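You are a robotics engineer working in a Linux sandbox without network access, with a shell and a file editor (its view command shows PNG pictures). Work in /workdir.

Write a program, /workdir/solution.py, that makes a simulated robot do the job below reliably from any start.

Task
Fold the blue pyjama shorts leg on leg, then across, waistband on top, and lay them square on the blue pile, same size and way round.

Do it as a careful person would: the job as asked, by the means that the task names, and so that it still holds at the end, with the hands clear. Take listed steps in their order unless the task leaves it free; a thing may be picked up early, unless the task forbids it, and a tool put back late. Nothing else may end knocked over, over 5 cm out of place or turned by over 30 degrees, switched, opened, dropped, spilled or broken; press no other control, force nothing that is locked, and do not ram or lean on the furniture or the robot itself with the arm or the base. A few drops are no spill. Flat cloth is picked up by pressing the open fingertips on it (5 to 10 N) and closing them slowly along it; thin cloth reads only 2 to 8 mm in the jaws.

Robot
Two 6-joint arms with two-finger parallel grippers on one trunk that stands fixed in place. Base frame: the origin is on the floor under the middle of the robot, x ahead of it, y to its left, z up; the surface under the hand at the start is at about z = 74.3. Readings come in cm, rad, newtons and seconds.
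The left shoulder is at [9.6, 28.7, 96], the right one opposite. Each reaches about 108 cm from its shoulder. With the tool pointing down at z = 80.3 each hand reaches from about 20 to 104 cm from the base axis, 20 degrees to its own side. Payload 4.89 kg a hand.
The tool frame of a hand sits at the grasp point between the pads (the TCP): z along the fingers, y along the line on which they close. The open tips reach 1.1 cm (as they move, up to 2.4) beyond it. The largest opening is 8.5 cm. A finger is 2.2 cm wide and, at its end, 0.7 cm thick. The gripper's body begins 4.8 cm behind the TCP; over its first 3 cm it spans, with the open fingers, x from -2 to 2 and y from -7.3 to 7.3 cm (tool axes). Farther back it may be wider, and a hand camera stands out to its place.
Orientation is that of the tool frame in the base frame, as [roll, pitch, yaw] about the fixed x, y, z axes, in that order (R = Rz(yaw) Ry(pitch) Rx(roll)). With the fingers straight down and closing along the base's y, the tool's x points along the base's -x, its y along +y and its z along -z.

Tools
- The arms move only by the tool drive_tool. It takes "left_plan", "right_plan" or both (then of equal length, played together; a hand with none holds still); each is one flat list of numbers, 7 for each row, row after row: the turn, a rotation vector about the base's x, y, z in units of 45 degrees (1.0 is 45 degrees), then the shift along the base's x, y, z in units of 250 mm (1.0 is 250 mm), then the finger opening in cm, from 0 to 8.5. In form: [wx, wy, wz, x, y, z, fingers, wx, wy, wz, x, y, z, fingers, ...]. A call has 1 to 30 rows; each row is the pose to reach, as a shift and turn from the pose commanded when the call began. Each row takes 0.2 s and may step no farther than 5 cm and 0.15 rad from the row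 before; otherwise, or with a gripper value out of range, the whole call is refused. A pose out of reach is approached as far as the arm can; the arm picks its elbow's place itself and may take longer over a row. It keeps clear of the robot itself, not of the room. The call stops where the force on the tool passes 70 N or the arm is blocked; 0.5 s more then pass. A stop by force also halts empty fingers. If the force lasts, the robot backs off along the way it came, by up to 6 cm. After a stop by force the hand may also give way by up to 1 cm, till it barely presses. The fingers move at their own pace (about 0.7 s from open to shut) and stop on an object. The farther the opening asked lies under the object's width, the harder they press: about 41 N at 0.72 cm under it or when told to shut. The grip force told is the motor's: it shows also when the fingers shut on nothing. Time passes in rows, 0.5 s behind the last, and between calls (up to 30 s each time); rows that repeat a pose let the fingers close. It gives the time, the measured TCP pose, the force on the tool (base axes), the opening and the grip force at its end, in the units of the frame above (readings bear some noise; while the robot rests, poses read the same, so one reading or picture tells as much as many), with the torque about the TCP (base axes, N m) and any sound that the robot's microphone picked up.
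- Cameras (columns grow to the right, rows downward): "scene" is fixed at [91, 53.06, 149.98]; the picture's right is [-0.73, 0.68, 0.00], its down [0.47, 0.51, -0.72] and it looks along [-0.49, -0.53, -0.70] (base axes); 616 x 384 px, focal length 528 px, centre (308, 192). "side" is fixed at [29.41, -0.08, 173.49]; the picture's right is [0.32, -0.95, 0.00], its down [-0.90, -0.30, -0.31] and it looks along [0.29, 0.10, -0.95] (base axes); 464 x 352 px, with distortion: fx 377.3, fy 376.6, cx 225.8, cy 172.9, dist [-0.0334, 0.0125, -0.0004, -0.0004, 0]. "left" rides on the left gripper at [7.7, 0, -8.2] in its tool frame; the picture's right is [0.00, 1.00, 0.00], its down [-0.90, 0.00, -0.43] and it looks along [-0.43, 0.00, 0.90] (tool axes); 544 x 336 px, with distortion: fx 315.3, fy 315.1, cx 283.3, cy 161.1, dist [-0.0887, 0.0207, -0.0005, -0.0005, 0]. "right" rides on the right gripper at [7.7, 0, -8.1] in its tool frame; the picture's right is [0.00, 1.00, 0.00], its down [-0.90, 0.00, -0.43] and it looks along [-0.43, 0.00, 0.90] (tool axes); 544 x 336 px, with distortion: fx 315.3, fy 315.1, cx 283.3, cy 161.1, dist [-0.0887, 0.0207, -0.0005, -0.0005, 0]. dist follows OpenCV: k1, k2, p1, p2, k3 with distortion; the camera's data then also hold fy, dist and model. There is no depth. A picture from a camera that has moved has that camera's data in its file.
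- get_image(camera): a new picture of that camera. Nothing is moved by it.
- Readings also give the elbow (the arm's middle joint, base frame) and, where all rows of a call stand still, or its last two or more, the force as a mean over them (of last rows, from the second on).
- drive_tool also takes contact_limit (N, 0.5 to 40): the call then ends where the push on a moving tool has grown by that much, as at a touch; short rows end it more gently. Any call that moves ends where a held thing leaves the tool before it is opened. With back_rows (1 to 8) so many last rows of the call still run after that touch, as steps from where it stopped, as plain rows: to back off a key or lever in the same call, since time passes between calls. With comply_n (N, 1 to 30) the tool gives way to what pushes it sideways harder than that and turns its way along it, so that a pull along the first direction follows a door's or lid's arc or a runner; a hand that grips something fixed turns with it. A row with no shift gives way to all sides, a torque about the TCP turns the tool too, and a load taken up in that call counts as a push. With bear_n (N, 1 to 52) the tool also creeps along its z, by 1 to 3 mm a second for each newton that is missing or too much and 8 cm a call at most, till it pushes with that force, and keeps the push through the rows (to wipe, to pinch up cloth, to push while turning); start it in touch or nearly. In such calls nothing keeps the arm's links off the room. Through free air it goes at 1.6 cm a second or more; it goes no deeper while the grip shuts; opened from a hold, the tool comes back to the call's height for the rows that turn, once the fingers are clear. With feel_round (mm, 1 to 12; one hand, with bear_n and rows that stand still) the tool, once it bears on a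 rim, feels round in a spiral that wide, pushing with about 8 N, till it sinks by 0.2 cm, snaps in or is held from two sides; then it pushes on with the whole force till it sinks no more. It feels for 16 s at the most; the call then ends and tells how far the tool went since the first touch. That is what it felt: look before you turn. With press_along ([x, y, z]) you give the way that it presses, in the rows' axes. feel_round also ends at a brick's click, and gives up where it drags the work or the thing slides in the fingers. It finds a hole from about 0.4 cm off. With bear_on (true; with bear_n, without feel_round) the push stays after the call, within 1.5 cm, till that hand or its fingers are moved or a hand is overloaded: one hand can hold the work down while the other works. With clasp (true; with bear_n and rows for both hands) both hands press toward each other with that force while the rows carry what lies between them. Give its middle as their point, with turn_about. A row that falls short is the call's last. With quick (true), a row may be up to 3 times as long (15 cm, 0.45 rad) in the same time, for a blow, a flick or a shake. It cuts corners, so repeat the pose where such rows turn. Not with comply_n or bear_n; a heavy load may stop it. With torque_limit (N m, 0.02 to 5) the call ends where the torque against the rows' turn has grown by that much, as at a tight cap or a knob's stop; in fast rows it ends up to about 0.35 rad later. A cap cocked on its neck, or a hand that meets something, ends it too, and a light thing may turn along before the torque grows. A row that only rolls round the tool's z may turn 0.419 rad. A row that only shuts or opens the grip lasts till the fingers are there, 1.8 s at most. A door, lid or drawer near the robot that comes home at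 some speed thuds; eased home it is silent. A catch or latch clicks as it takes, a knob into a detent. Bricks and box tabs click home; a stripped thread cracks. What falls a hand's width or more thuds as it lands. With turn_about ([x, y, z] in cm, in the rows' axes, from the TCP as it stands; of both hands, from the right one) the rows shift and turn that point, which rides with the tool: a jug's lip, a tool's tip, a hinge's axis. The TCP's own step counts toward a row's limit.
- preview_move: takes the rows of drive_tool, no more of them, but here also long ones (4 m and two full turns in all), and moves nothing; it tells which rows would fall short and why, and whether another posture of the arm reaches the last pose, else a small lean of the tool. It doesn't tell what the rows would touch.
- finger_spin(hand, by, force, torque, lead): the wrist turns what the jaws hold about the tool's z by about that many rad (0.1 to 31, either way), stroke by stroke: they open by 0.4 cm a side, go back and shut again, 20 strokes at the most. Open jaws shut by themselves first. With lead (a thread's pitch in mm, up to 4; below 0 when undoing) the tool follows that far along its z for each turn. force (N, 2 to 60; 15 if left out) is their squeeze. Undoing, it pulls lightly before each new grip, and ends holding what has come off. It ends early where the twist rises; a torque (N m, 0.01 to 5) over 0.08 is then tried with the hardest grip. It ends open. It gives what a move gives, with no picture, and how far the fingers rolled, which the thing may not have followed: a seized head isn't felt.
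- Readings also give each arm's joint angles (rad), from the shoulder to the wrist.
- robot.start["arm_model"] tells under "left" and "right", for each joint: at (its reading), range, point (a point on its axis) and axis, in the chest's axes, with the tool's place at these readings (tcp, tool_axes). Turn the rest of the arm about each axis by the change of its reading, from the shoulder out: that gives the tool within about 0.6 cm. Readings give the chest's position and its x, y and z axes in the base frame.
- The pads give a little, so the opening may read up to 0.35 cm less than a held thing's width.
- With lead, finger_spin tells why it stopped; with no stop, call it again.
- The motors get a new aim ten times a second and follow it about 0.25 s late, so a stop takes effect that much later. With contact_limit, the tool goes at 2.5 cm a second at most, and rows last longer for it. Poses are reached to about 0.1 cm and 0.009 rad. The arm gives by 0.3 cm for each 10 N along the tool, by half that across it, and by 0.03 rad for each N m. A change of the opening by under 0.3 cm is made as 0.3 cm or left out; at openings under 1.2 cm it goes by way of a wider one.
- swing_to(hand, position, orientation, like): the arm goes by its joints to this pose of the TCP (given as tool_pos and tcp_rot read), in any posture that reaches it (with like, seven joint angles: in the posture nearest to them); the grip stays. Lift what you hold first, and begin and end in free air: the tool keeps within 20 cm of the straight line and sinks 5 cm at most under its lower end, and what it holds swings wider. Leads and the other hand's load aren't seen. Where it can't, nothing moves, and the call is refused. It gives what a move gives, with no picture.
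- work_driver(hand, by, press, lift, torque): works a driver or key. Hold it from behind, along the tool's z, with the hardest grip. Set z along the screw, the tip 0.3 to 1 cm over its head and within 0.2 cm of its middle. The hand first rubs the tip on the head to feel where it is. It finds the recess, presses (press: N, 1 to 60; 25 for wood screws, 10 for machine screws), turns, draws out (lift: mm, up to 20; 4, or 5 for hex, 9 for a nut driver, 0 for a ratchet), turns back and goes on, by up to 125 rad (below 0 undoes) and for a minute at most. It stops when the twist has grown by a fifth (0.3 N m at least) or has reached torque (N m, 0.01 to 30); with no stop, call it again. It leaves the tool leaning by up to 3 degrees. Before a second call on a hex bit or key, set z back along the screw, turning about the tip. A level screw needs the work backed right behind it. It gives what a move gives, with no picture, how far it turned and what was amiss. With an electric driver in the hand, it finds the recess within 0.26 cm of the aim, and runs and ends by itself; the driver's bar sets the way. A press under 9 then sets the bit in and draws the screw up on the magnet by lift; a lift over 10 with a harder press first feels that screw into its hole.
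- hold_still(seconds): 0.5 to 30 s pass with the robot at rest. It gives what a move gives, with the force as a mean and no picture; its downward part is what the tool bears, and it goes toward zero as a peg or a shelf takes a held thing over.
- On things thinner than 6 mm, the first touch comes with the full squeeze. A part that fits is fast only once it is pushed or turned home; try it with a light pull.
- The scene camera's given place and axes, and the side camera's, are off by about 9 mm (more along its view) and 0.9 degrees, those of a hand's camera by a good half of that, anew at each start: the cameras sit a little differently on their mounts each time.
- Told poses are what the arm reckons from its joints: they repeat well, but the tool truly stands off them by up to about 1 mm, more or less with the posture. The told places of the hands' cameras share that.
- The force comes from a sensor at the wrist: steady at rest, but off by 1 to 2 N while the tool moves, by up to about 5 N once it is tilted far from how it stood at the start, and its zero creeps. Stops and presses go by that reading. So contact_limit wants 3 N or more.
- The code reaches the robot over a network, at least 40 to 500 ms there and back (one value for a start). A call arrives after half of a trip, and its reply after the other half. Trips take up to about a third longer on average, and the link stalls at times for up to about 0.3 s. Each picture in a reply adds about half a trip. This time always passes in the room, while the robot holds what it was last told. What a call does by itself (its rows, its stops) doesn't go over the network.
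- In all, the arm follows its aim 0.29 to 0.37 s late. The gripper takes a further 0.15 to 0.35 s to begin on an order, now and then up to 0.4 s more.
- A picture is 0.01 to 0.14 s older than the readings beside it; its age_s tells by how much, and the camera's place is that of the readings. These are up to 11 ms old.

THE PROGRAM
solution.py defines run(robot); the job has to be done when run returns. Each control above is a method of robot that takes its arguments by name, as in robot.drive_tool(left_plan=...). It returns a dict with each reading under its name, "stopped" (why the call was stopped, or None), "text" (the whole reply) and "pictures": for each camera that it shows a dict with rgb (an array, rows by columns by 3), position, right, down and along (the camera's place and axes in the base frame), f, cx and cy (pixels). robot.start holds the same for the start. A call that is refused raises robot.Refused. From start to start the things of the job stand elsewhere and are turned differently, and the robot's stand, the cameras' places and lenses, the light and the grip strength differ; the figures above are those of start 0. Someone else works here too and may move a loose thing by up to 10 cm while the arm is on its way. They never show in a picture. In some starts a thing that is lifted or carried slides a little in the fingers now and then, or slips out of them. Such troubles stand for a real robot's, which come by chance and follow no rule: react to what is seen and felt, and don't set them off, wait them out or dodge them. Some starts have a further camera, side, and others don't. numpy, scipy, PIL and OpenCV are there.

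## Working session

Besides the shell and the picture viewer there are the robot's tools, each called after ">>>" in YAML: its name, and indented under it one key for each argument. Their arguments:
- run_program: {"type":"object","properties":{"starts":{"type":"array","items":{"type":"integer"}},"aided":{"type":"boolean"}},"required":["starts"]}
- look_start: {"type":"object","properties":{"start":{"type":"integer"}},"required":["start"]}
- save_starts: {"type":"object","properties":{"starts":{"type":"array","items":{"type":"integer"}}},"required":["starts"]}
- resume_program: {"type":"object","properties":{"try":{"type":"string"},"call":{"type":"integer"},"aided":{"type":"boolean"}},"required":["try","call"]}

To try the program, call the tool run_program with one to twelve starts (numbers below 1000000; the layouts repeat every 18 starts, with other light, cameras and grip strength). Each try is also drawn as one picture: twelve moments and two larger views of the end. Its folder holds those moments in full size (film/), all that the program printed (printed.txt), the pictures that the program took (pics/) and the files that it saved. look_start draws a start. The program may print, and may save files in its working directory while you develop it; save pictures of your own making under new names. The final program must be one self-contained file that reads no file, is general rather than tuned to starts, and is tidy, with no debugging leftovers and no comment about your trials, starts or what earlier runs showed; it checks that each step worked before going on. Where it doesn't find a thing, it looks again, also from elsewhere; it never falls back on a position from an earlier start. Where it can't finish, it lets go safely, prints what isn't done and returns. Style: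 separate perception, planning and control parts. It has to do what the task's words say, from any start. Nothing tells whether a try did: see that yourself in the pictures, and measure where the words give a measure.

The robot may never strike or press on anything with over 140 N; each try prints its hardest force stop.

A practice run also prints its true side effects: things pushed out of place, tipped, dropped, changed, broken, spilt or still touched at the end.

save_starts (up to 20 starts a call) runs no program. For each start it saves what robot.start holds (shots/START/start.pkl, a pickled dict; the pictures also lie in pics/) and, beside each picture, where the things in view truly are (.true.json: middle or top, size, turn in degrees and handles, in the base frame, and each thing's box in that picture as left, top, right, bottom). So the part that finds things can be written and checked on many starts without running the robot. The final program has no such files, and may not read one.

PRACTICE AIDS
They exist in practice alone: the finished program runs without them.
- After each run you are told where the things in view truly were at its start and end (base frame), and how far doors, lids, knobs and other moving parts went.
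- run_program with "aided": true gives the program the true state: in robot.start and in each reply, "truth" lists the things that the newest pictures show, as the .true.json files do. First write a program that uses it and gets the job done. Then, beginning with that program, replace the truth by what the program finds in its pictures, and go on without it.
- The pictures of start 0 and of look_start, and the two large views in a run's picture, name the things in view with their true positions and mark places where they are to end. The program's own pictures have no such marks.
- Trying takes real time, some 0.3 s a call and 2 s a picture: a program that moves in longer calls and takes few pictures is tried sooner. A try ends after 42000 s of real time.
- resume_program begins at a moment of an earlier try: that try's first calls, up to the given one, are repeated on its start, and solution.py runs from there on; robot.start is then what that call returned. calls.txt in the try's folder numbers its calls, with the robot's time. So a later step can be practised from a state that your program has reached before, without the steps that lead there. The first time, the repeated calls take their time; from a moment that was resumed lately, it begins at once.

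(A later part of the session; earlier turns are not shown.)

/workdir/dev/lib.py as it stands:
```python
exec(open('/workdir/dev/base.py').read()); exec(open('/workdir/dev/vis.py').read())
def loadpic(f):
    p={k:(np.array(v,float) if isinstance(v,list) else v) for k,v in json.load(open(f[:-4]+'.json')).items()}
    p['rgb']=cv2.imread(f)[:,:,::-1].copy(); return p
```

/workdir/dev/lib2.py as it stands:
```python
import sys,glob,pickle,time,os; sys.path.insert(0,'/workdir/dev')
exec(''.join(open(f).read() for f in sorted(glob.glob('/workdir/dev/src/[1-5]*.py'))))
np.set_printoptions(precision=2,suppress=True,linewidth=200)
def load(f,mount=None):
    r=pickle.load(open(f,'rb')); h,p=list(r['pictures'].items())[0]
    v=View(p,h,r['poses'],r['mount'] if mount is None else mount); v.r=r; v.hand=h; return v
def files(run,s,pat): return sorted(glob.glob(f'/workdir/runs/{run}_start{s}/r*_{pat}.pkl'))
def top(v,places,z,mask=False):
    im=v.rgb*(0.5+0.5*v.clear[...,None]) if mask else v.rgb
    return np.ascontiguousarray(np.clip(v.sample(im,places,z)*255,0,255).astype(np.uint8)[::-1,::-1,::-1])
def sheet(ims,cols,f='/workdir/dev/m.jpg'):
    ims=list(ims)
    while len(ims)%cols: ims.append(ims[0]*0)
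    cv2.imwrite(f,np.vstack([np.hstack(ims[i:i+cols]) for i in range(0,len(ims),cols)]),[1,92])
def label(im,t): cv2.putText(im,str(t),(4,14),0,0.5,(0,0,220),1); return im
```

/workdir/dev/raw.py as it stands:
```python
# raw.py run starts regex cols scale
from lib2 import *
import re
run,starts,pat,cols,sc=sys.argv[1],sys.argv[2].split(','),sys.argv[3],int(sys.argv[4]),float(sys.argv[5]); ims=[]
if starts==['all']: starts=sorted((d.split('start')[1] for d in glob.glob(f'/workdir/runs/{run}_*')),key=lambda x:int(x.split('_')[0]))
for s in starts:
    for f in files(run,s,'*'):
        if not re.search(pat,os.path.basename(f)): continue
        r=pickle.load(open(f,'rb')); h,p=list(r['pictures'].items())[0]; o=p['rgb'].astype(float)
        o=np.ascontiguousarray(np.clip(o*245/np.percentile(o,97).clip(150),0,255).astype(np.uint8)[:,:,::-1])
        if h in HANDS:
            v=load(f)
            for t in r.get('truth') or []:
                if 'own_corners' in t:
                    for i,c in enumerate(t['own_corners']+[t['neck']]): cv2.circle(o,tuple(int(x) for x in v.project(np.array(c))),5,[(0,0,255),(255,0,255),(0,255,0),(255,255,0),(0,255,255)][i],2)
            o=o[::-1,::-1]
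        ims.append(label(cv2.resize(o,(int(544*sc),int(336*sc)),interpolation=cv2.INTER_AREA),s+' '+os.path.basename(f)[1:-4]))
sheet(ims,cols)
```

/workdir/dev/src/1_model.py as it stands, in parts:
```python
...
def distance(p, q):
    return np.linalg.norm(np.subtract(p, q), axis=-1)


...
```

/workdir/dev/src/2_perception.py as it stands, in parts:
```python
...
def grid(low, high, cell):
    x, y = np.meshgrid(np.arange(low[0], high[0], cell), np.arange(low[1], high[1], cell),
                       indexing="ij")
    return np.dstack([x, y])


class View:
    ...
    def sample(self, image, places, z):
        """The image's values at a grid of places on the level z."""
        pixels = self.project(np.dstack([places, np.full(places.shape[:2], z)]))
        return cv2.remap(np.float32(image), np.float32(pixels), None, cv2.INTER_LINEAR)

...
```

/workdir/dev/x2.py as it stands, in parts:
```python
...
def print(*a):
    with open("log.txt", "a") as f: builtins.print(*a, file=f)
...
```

View /workdir/dev/m1.jpg

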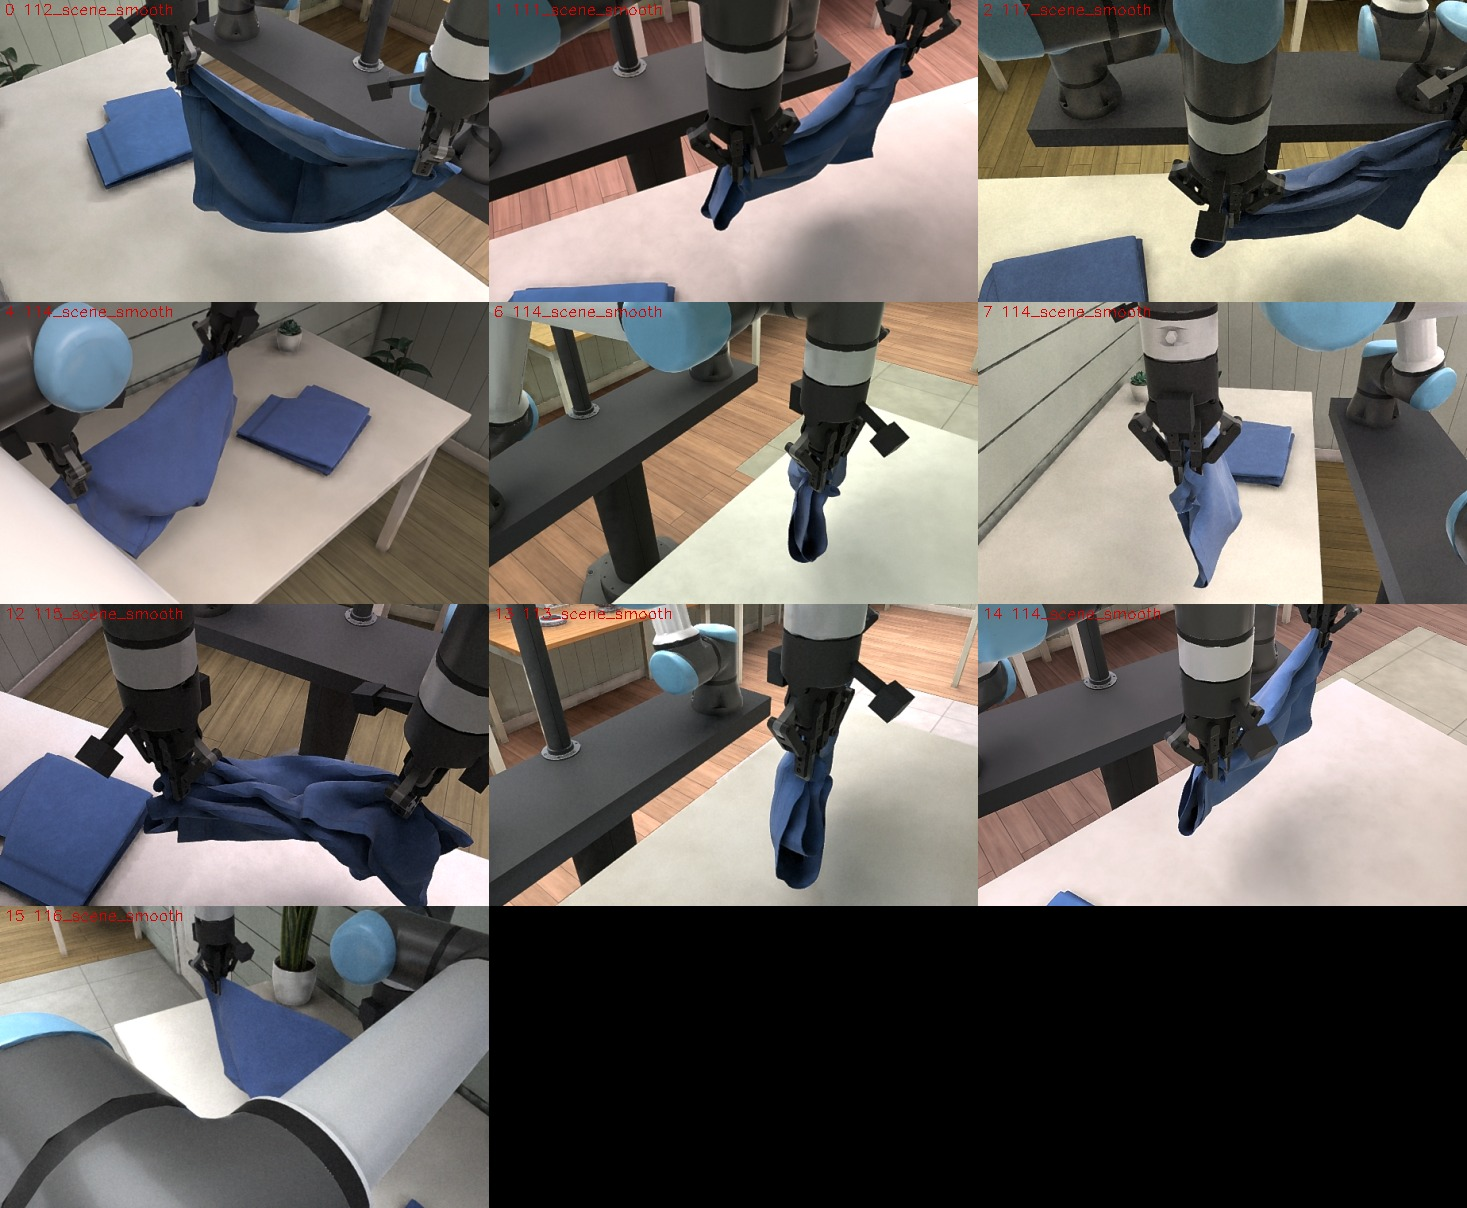

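View /workdir/dev/m.jpg

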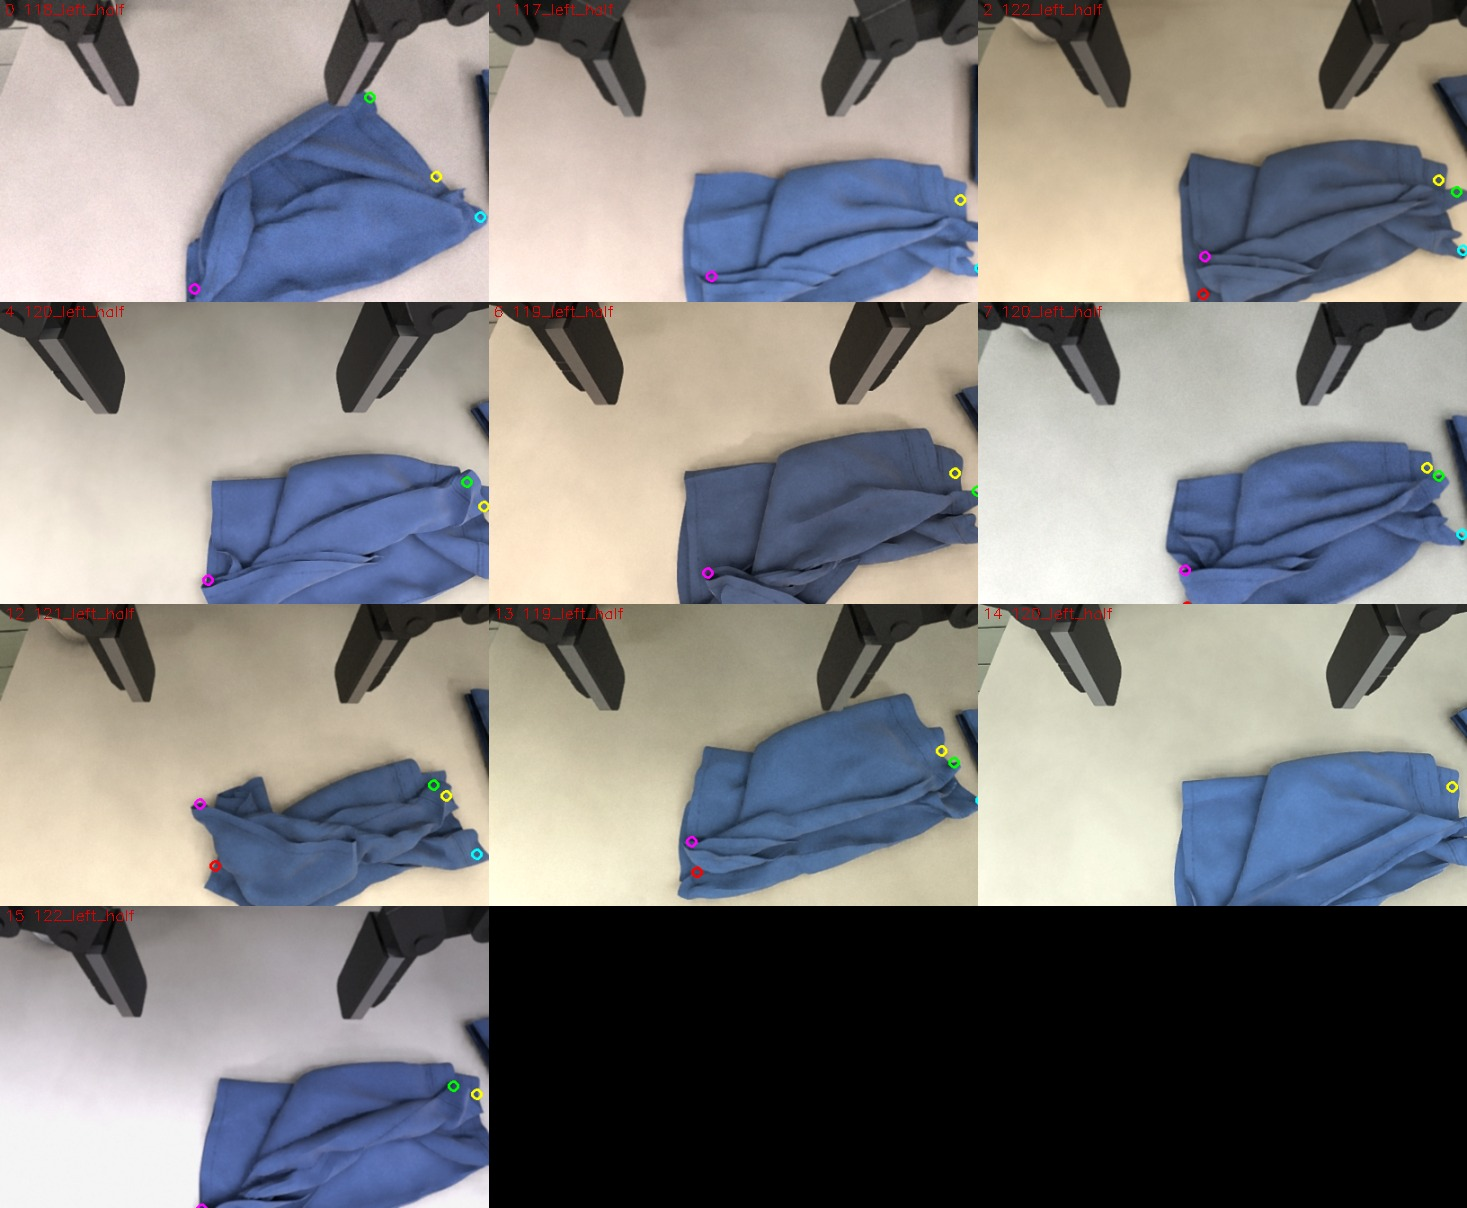

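```bash
cd /workdir/dev && cat > ort.py <<'E'
# ort.py run starts regex cols cell [radius] : merged top view round the shorts' true middle
from lib2 import *
import re
run,starts,pat,cols,cell=sys.argv[1],sys.argv[2].split(','),sys.argv[3].split(','),int(sys.argv[4]),float(sys.argv[5]); R=np.array(eval(sys.argv[6])) if sys.argv[6:] else np.array((24,33)); ims=[]
if starts==['all']: starts=sorted((d.split('start')[1] for d in glob.glob(f'/workdir/runs/{run}_*')),key=lambda x:int(x.split('_')[0]))
for s,p in product(starts,pat):
    vs=[load(f) for f in files(run,s,'*') if re.search(p,os.path.basename(f)) and 'scene' not in f]
    T=[t for v in vs for t in v.r.get('truth') or [] if 'own_corners' in t]
    if not T: continue
    t=T[-1]; c=np.array(t['middle']); z=min(q[2] for q in t['own_corners']+[t['neck']])+.5
    P=grid(c[:2]-R,c[:2]+R-1e-6,cell); acc=0; W=1e-9
    for v in vs:
        w=(v.sample(v.clear,P,z)>.99)/(0.1+(distance(P,v.eye[:2])/(v.eye[2]-z))**2)**8; im=v.sample(v.rgb,P,z); im=im/np.median(v.rgb[v.cloth>0],0)*(.35,.45,.7); acc=acc+w[...,None]*im; W=W+w
    o=np.ascontiguousarray(np.clip(acc/W[...,None]*255,0,255).astype(np.uint8)[::-1,::-1,::-1])
    for i,q in enumerate(t['own_corners']+[t['neck']]): cv2.circle(o,tuple(int(x) for x in ((c[:2]+R-q[:2])/cell)[::-1]),4,[(0,0,255),(255,0,255),(0,255,0),(255,255,0),(0,255,255)][i],2)
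    cv2.line(o,(5,25),(5+int(10/cell),25),(0,0,0),2); ims.append(label(o,s+' '+p))
sheet(ims,cols)
E
python ort.py 011 all half 3 0.125
```

```text
Traceback (most recent call last):
  File "/workdir/dev/ort.py", line 10, in <module>
    t=T[-1]; c=np.array(t['middle']); z=min(q[2] for q in t['own_corners']+[t['neck']])+.5
                        ~^^^^^^^^^^
KeyError: 'middle'
```

View /workdir/dev/m.jpg

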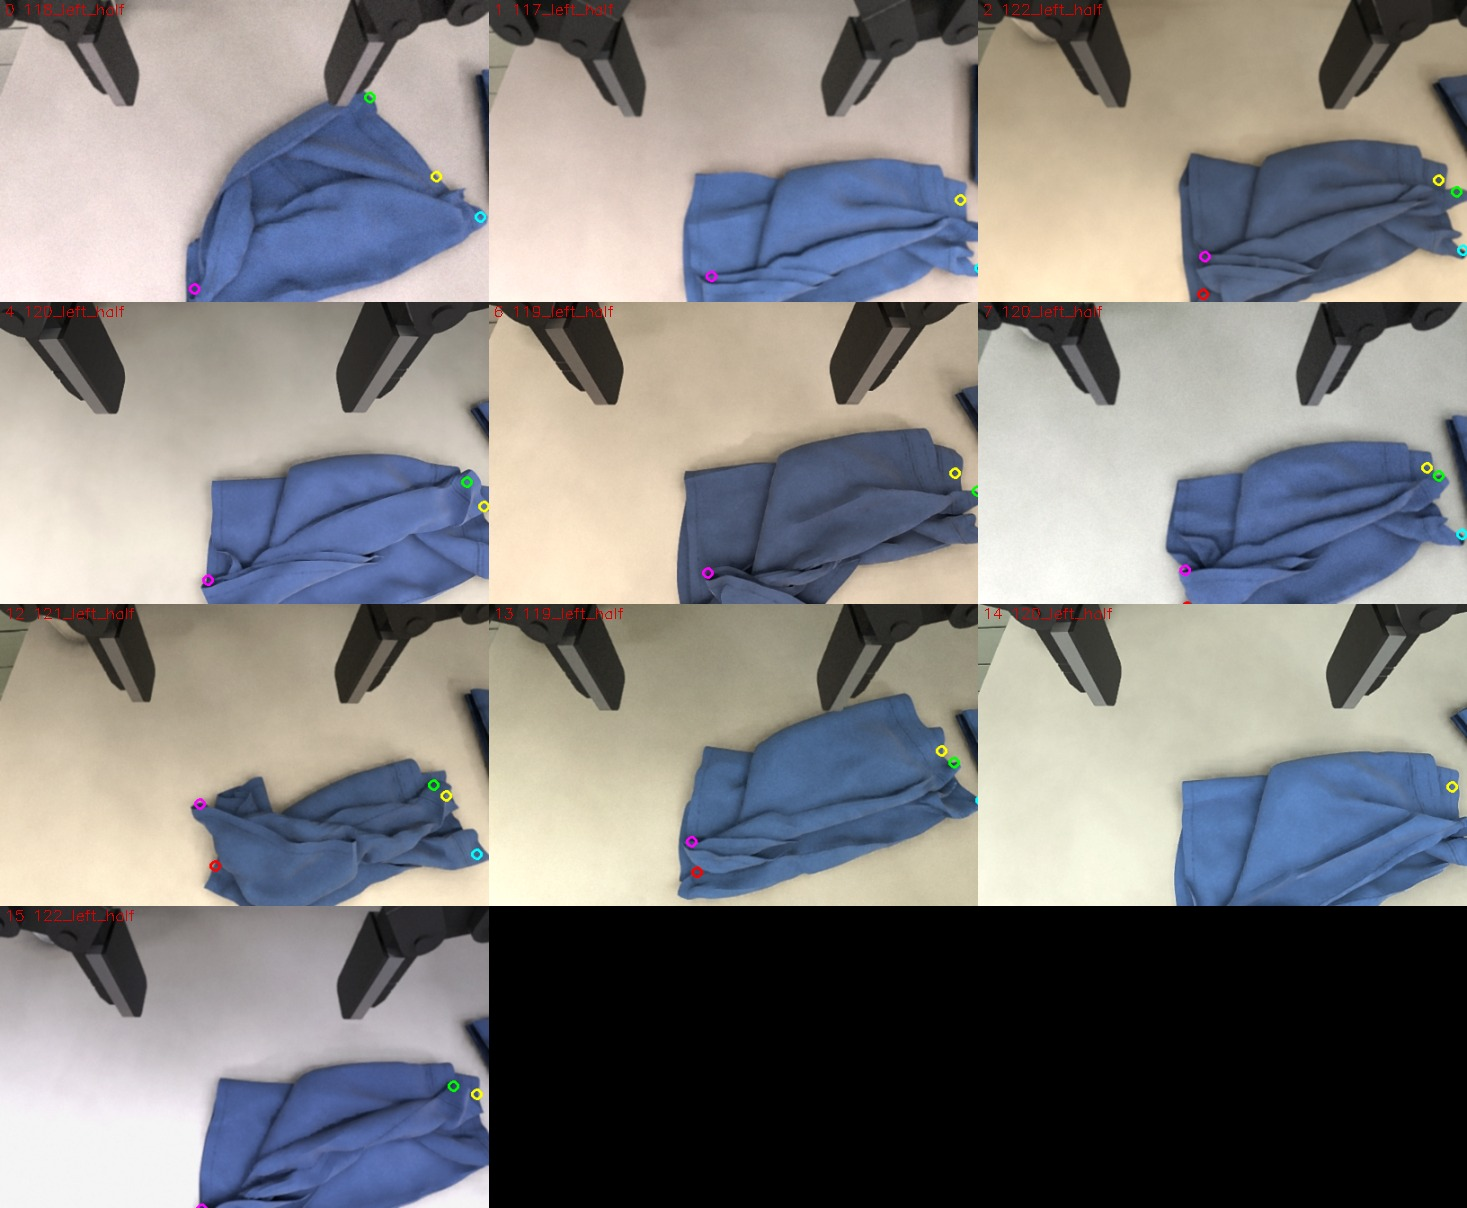

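```bash
cd /workdir/dev && python - <<'E'
import pickle
r=pickle.load(open('/workdir/runs/011_start14/r120_left_half.pkl','rb'))
for t in r['truth']: print(t)
E
```

```text
{'name': 'blue pyjama shorts', 'centre': [44.9, 5.3, 75.3], 'corners': [[42.3, -15.9, 77.8], [57.1, -15.5, 75.2], [50.3, 27.8, 75.2], [26.8, 23.6, 76.2]], 'top_z': 79.3, 'own_corners': [[30.6, 23.9, 75.9], [26.6, 22.2, 76.5], [48.7, -14.9, 78.4], [43.5, -15.1, 77.5]], 'lies_open': 0.39, 'neck': [54.8, -15.1, 74.2]}
{'name': 'folded pyjama shorts', 'centre': [63.7, -37.6, 76.4], 'size': [31.7, 27.8, 1.6], 'yaw': -60.0, 'tilt': 0, 'foot_top_z': [75.6, 77.2]}
{'name': 'folded pyjama shorts', 'centre': [61.0, -37.2, 74.8], 'size': [31.7, 27.8, 1.6], 'yaw': -63.0, 'tilt': 0, 'foot_top_z': [73.7, 75.8]}
```

```bash
cd /workdir/dev && sed -i "s/t\['middle'\]/t['centre']/" ort.py && python ort.py 011 1,2,4,6,7,13,14,15,0 half 3 0.125
```

```text
(no output)
```

View /workdir/dev/m.jpg

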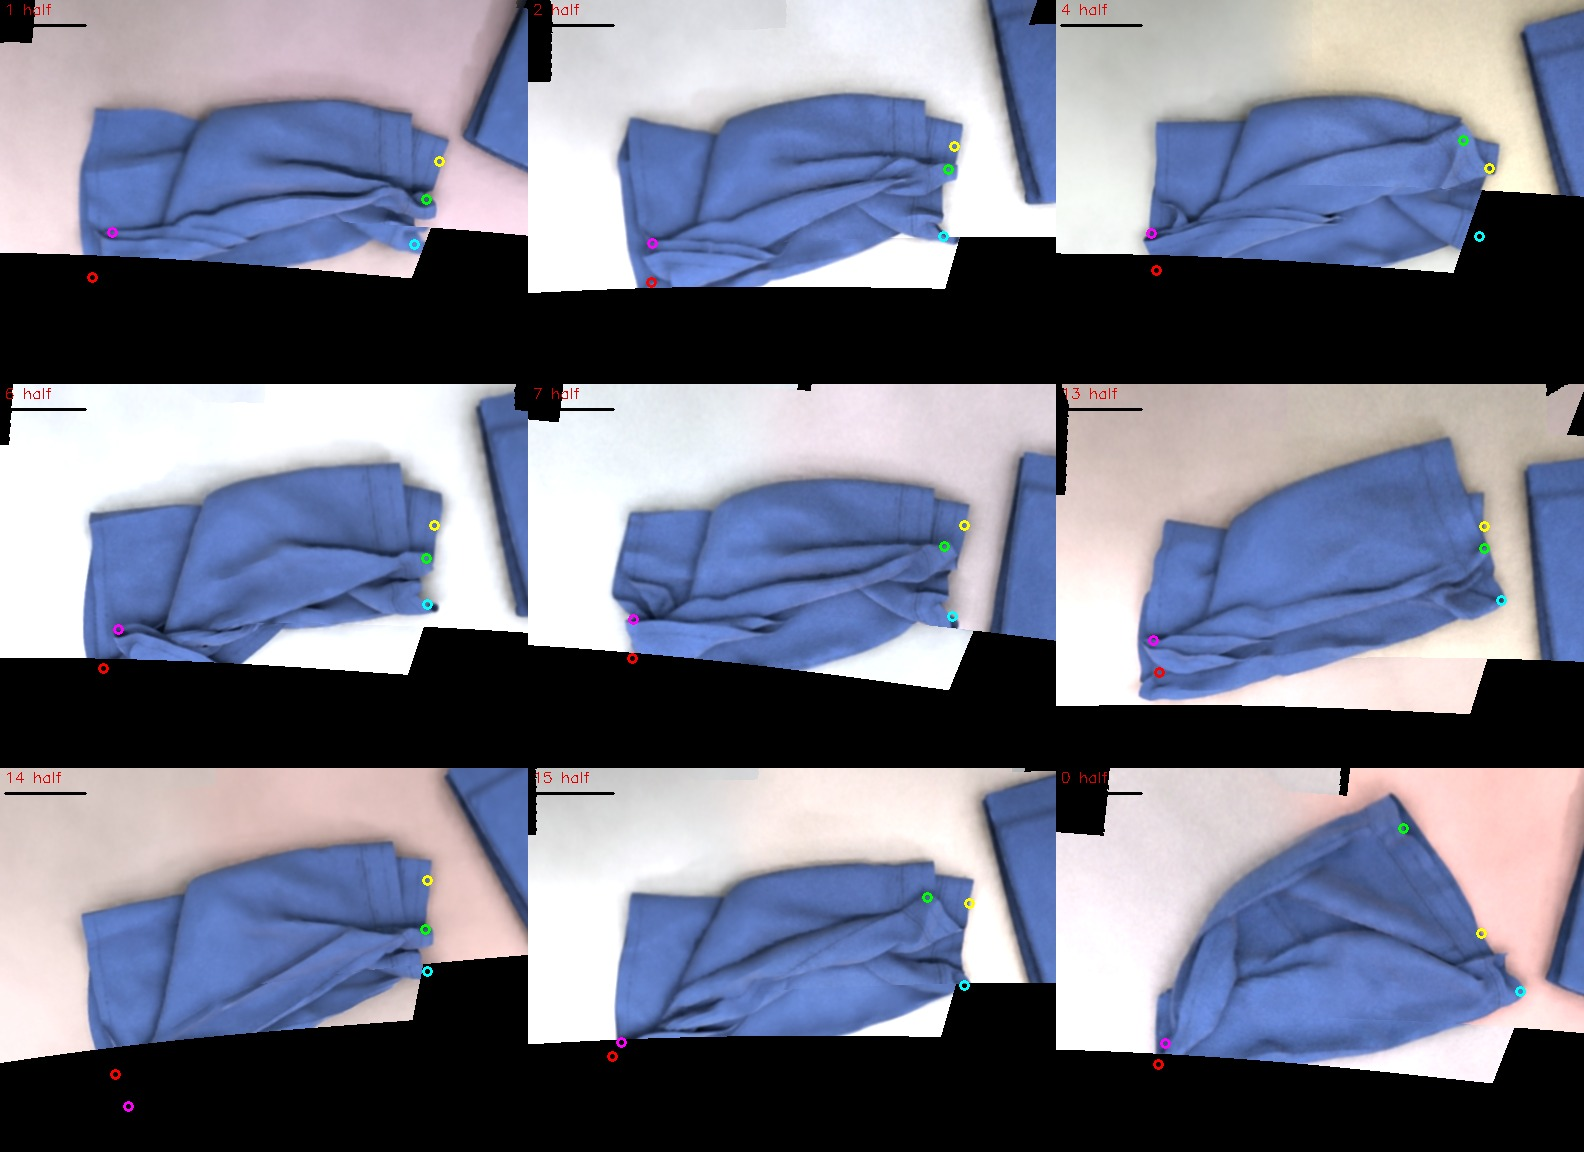

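```bash
cd /workdir/dev && python ort.py 011 0,1,2,4,6,7,12,13,14,15,16,17 '(07[89]|08.)_right_spread' 4 0.19 '(32,38)'
```

```text
(no output)
```

View /workdir/dev/m.jpg

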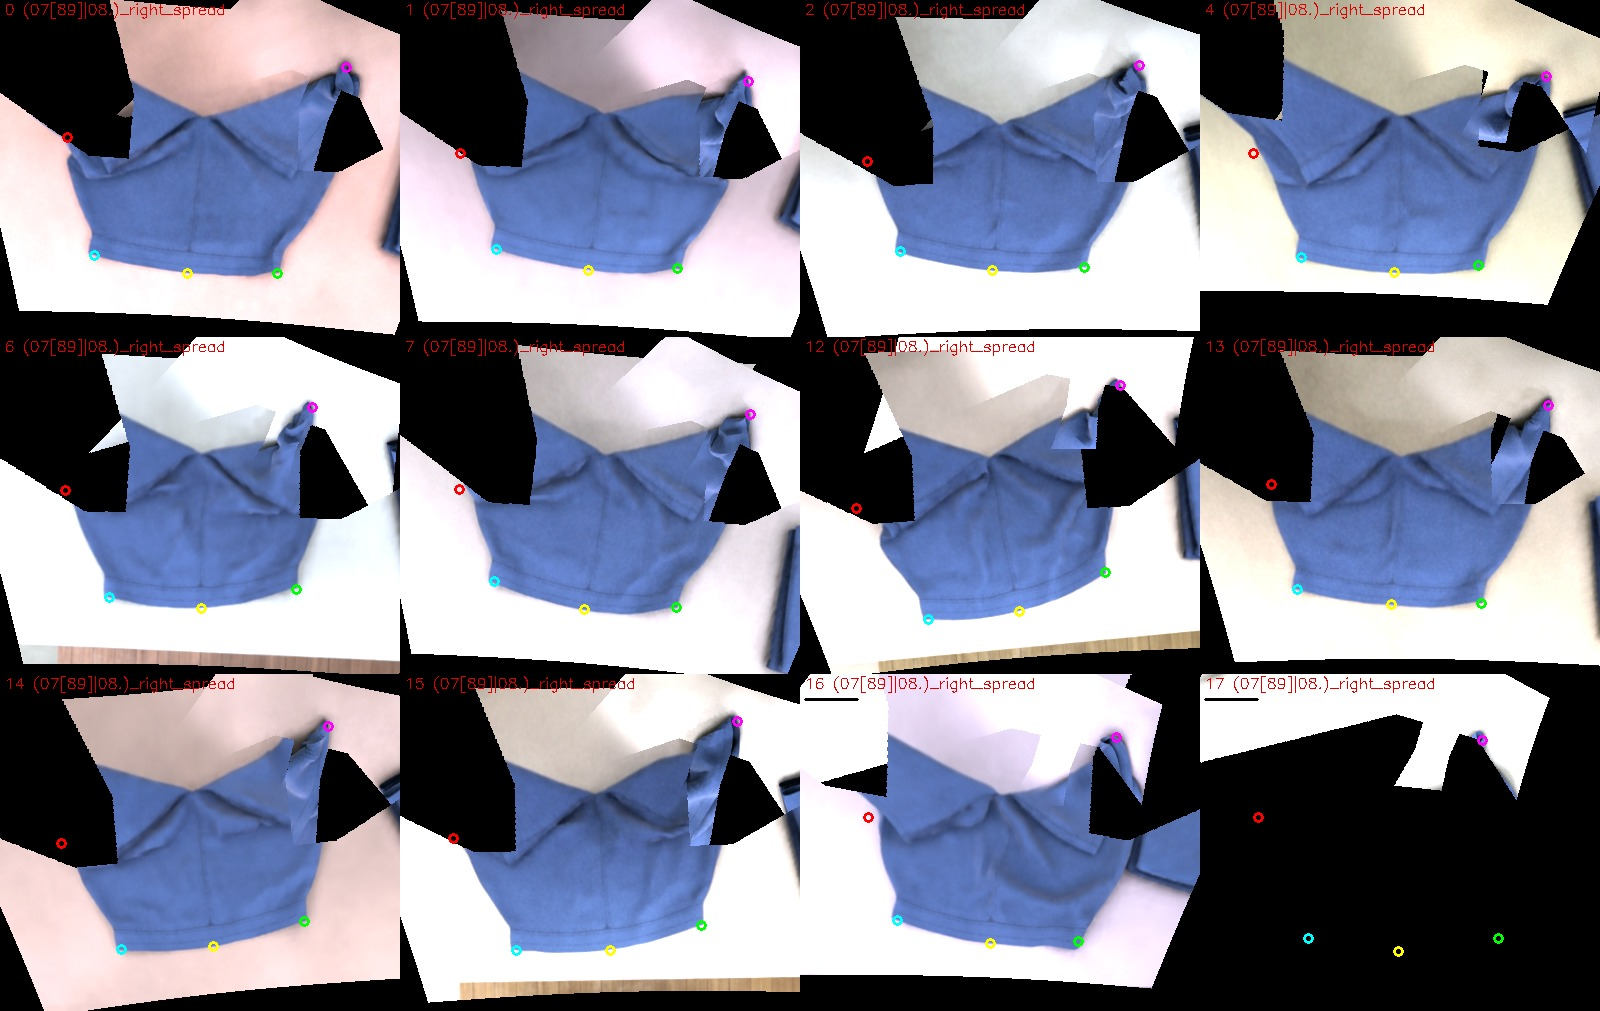

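```bash
cd /workdir/dev && python raw.py 011 13,14,6 'cross|end' 6 0.55
```

```text
(no output)
```

View /workdir/dev/m.jpg

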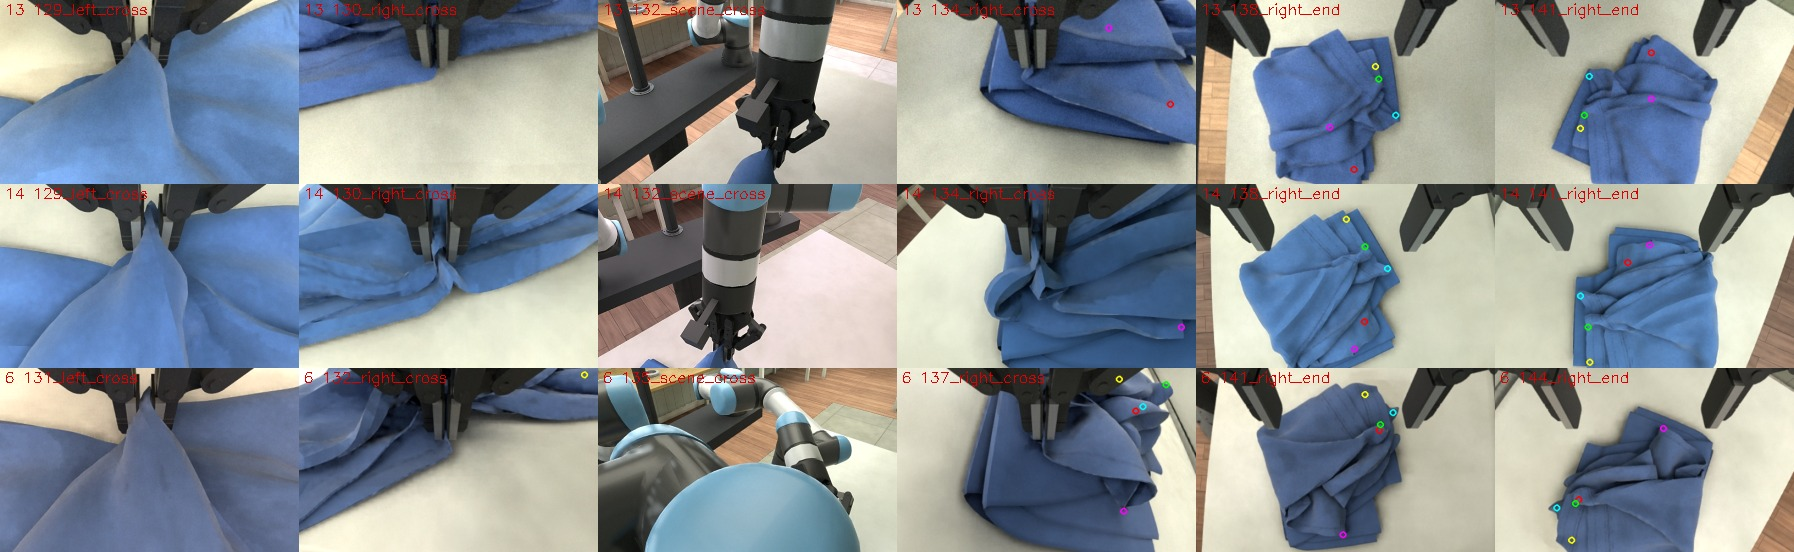

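View /workdir/runs/011_start14/film.png

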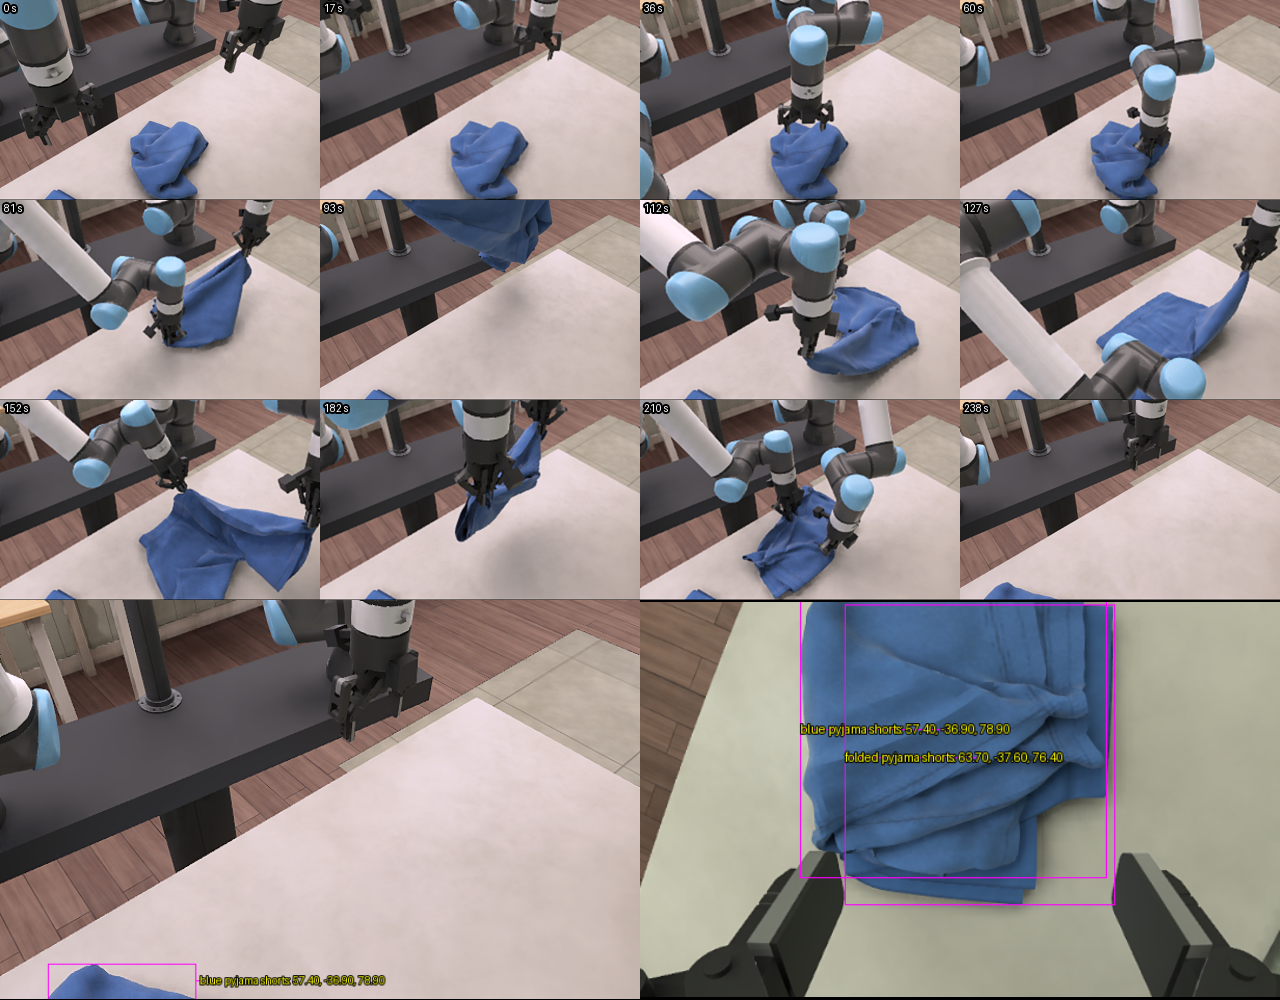

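```bash
cd /workdir/dev
cat o.py; ls ../runs/006_start51 | tr '\n' ' '; cat e4.py | tail -70
```

```text
# ortho montage: o.py run tag cols x0 x1 y0 y1 res [starts]
import sys,glob; sys.path.insert(0,'/workdir/dev')
from lib import *
run,tags,cols=sys.argv[1],sys.argv[2].split(','),int(sys.argv[3]); x0,x1,y0,y1,res=map(float,sys.argv[4:9]); ims=[]
ds=sorted(glob.glob(f'/workdir/runs/{run}_*'),key=lambda d:int(d.split('start')[1].split('_')[0]))
for d in ds:
    s=d.split('start')[1]
    if sys.argv[9:] and s not in sys.argv[9:]: continue
    for tag in tags:
      for f in sorted(glob.glob(d+f'/r*_{tag}.pkl')):
        r=pickle.load(open(f,'rb')); p=list(r['pictures'].values())[0]
        o=ortho(p,75,x0,x1,y0,y1,res).astype(float); o=np.clip(o*245/np.percentile(o.reshape(-1,3),85,axis=0),0,255).astype(np.uint8)[:,:,::-1].copy()
        for t in r.get('truth',[]):
            if 'own_corners' in t:
                for i,c in enumerate(t['own_corners']+[t['neck']]): cv2.circle(o,(int((c[1]-y0)/res),int((c[0]-x0)/res)),3,[(0,0,255),(0,0,255),(0,255,0),(0,255,0),(0,255,255)][i],1)
        o=np.ascontiguousarray(o[::-1,::-1]); cv2.putText(o,s+' '+tag,(4,14),0,0.5,(0,0,200),1); ims.append(o)
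while len(ims)%cols: ims.append(ims[0]*0)
cv2.imwrite('/workdir/dev/m.jpg',np.vstack([np.hstack(ims[i:i+cols]) for i in range(0,len(ims),cols)]),[1,92])
calls.txt film film.png log.txt pics printed.txt r000_right_hang.pkl r001_right_tip.pkl r002_left_tip.pkl r003_left_lay1.pkl r004_scene_.pkl r005_left_layAB.pkl r006_scene_.pkl r007_left_layWW.pkl r008_left_pinch1.pkl r009_right_pinch1.pkl r010_scene_hang1.pkl r011_left_fold1.pkl r012_left_pinch2.pkl r013_right_pinch2.pkl r014_scene_hang2.pkl r015_right_down.pkl r016_right_end.pkl solution.py         print("LOOK", tag); r = a.look("left", tag); a.report(tag); T = shorts(r)
        return np.array(T["own_corners"])[:, :2], np.array(T["neck"])[:2], r["pictures"]["left"]
    def held():
        a.report("lifted"); assert min(a.last[h + "_opening"] for h in HANDS) > 0.05
    def taut(x, y, z, s1):
        a.move(left=(a.pos["left"] + [0, s1, 0], None, None), right=(a.pos["right"] - [0, s1, 0], None, None), step=0.5, kw=dict(contact_limit=3)); a.report("taut")
        return (a.pos["left"] + 2.4 * a.rot["left"][:, 2] - a.pos["right"] - 2.4 * a.rot["right"][:, 2])[1] / 2
    R0 = dict(left=a.rot["left"], right=RA)
    carry([46, 48, Z + 44], [46, -6, Z + 44]); held()
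    s = taut(46, 21, Z + 44, 8) - 1
    carry([82, 21 + s, Z + 2], [82, 21 - s, Z + 2])
    C, N, pic = letgo([1, 0], "lay1", [62, 21])
    i = int(np.argmax(C[:2, 1])); mid = C.mean(0)
    def inward(pic, t):
        v, u = np.nonzero(blue(pic["rgb"])); P = onplane(pic, np.c_[u, v], Z + 0.6)[:, :2]
        return unit(P[np.linalg.norm(P - t, axis=1) < 6].mean(0) - t)
    at = {}
    for h, t in (("left", C[i]), ("right", C[1 - i])):
        inn = inward(pic, t); at[h] = (t + 2.2 * inn, dc(h, t, perp(inn)), 5, 0.4)
    pinch2(a, Z, style, **at); R0 = dict(a.rot)
    carry([46, 20 + 27.5, Z + 46], [46, 20 - 27.5, Z + 46], hold=2); held(); a.look("scene")
    carry([86, 18 + 27.5, Z + 2], [86, 18 - 27.5, Z + 2])
    C, N, pic = letgo([1, 0], "layAB", [62, 19])
    i = 2 + int(np.argmax(C[2:, 1])); e = unit(C[i] - C[5 - i]); n = -perp(e)
    pinch2(a, Z, style, left=(C[i] - 1.8 * e + 1.0 * n, dc("left", C[i], n), 5, 0.4), right=(C[5 - i] + 1.8 * e + 1.0 * n, dc("right", C[5 - i], n), 5, 0.4)); R0 = dict(a.rot)
    carry([43, 16 + 15.5, Z + 52], [43, 16 - 15.5, Z + 52]); held()
    s = taut(43, 16, Z + 52, 5) - 0.3; a.look("scene")
    carry([88, 16 + s, Z + 3], [88, 16 - s, Z + 3], step=4)
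    carry([90, 16 + s, Z + 0.8], [90, 16 - s, Z + 0.8])
    C, N, pic = letgo([0.8, 0], "layWW", [62, 16])
    # fold 1
    W = C[2:].mean(0); ax = unit(W - C[:2].mean(0)); e = perp(ax)
    assert np.linalg.norm(C[2] - C[3]) > 33
    S, U = np.meshgrid(np.arange(30, 55, 0.5), np.arange(-8, 8, 0.2), indexing="ij")
    Q = W - S[..., None] * ax + U[..., None] * e; uv = project(pic, np.dstack([Q, np.full(S.shape, Z + 0.5)])).astype(np.float32)
    M = cv2.remap(blue(pic["rgb"]), uv[..., 0], uv[..., 1], 0); gap = (M == 0).sum(1) * 0.2; print("gap", gap)
    j = max([j for j in range(len(gap)) if gap[j] < 4.5 and gap[min(j + 4, len(gap) - 1)] < 8] or [0])
    q = Q[j][M[j] == 0].mean(0) if gap[j] else Q[j, 40]
    def edge(h, t, inn, thick):
        if var < 2:
            R = dc(h, t, perp(inn)); p, w = t + 2.2 * inn, 6
            if ik(h, P3(p, Z + 9), R)[0] > 79: R = turn(perp(inn), 15) @ R
        else:
            R = dc(h, t, inn); p, w = t + 1.3 * inn, 5
            if var == 2: R = turn(perp(inn), -np.degrees(thick / 5)) @ R
        return p, R, w, thick
    force = 12 if var == 1 else 5
    pinch2(a, Z, style, force, left=edge("left", W, -ax, 0.4), right=(q, dc("right", q, e), 8, 0.4)); R0 = dict(a.rot)
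    a.look("left", "pinch1"); a.look("right", "pinch1")
    tips = {h: a.pos[h] + 2.4 * a.rot[h][:, 2] for h in HANDS}; d = np.linalg.norm(tips["left"] - tips["right"])
    carry([89, 8, Z + 30], [89 - d, 8, Z + 30], step=3.5); held(); a.look("scene", "hang1")
    carry([89, 38, Z + 1.2], [89 - d, 38, Z + 1.2], lean=Rx(-25), step=3)
    C, N, pic = letgo([0, 1], "fold1", [62, 24])
    # fold 2
    W = C[2:].mean(0); e = unit(N - W); ax = np.array([1.0, 0]); e = perp(ax)
    U = np.arange(-20, 30, 0.2); Q = W - 27.3 * ax + U[:, None] * e; uv = project(pic, np.c_[Q, np.full(len(Q), Z + 0.8)]).astype(np.float32)
    M = cv2.remap(blue(pic["rgb"]), uv[None, :, 0], uv[None, :, 1], 0)[0]; on = Q[M > 0]
    pinch2(a, Z, style, force, left=edge("left", on[-1], -e, 0.8), right=edge("right", on[0], e, 0.8)); R0 = dict(a.rot)
    a.look("left", "pinch2"); a.look("right", "pinch2")
    tips = {h: a.pos[h] + 2.4 * a.rot[h][:, 2] for h in HANDS}; d = np.linalg.norm(tips["left"] - tips["right"])
    carry(tips["left"] + [0, 0, 33], tips["right"] + [0, 0, 33], step=3.5); held(); a.look("scene", "hang2")
    pc = np.array([64.6, -38.2]); v = np.array([np.cos(np.radians(16)), np.sin(np.radians(16))]); u = perp(v)
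    L = pc + u * (15.3 - 2.0) - v * 11.5; R = L - u * d; ZP = 77.5
    carry(P3(L + 26 * v, ZP + 28), P3(R + 26 * v, ZP + 28), hold=3)
    carry(P3(L, ZP + 1.8), P3(R, ZP + 1.8), lean=turn(u, -30), step=2.5)
    a.look("right", "down")
    a.move(left=(None, None, 2.5), right=(None, None, 2.5))
    a.play({h: [(a.pos[h] + P3(-v * s, z), a.rot[h], 2.5) for s, z in ((1.5, 0.4), (3, 1), (4, 4), (4, 8), (4, 12))] for h in HANDS})
    a.move(left=([55, 25, Z + 30], DOWN, 8.5), right=(P3(pc + [5, 0], Z + 35), V, 8.5))
    print("LOOK end"); a.look("right", "end"); a.report("end")
```

```bash
cd /workdir/dev && python o.py 006 layAB,layWW,fold1 6 30 100 -18 56 0.27 51 69 87 105 123 141
```

```text
(no output)
```

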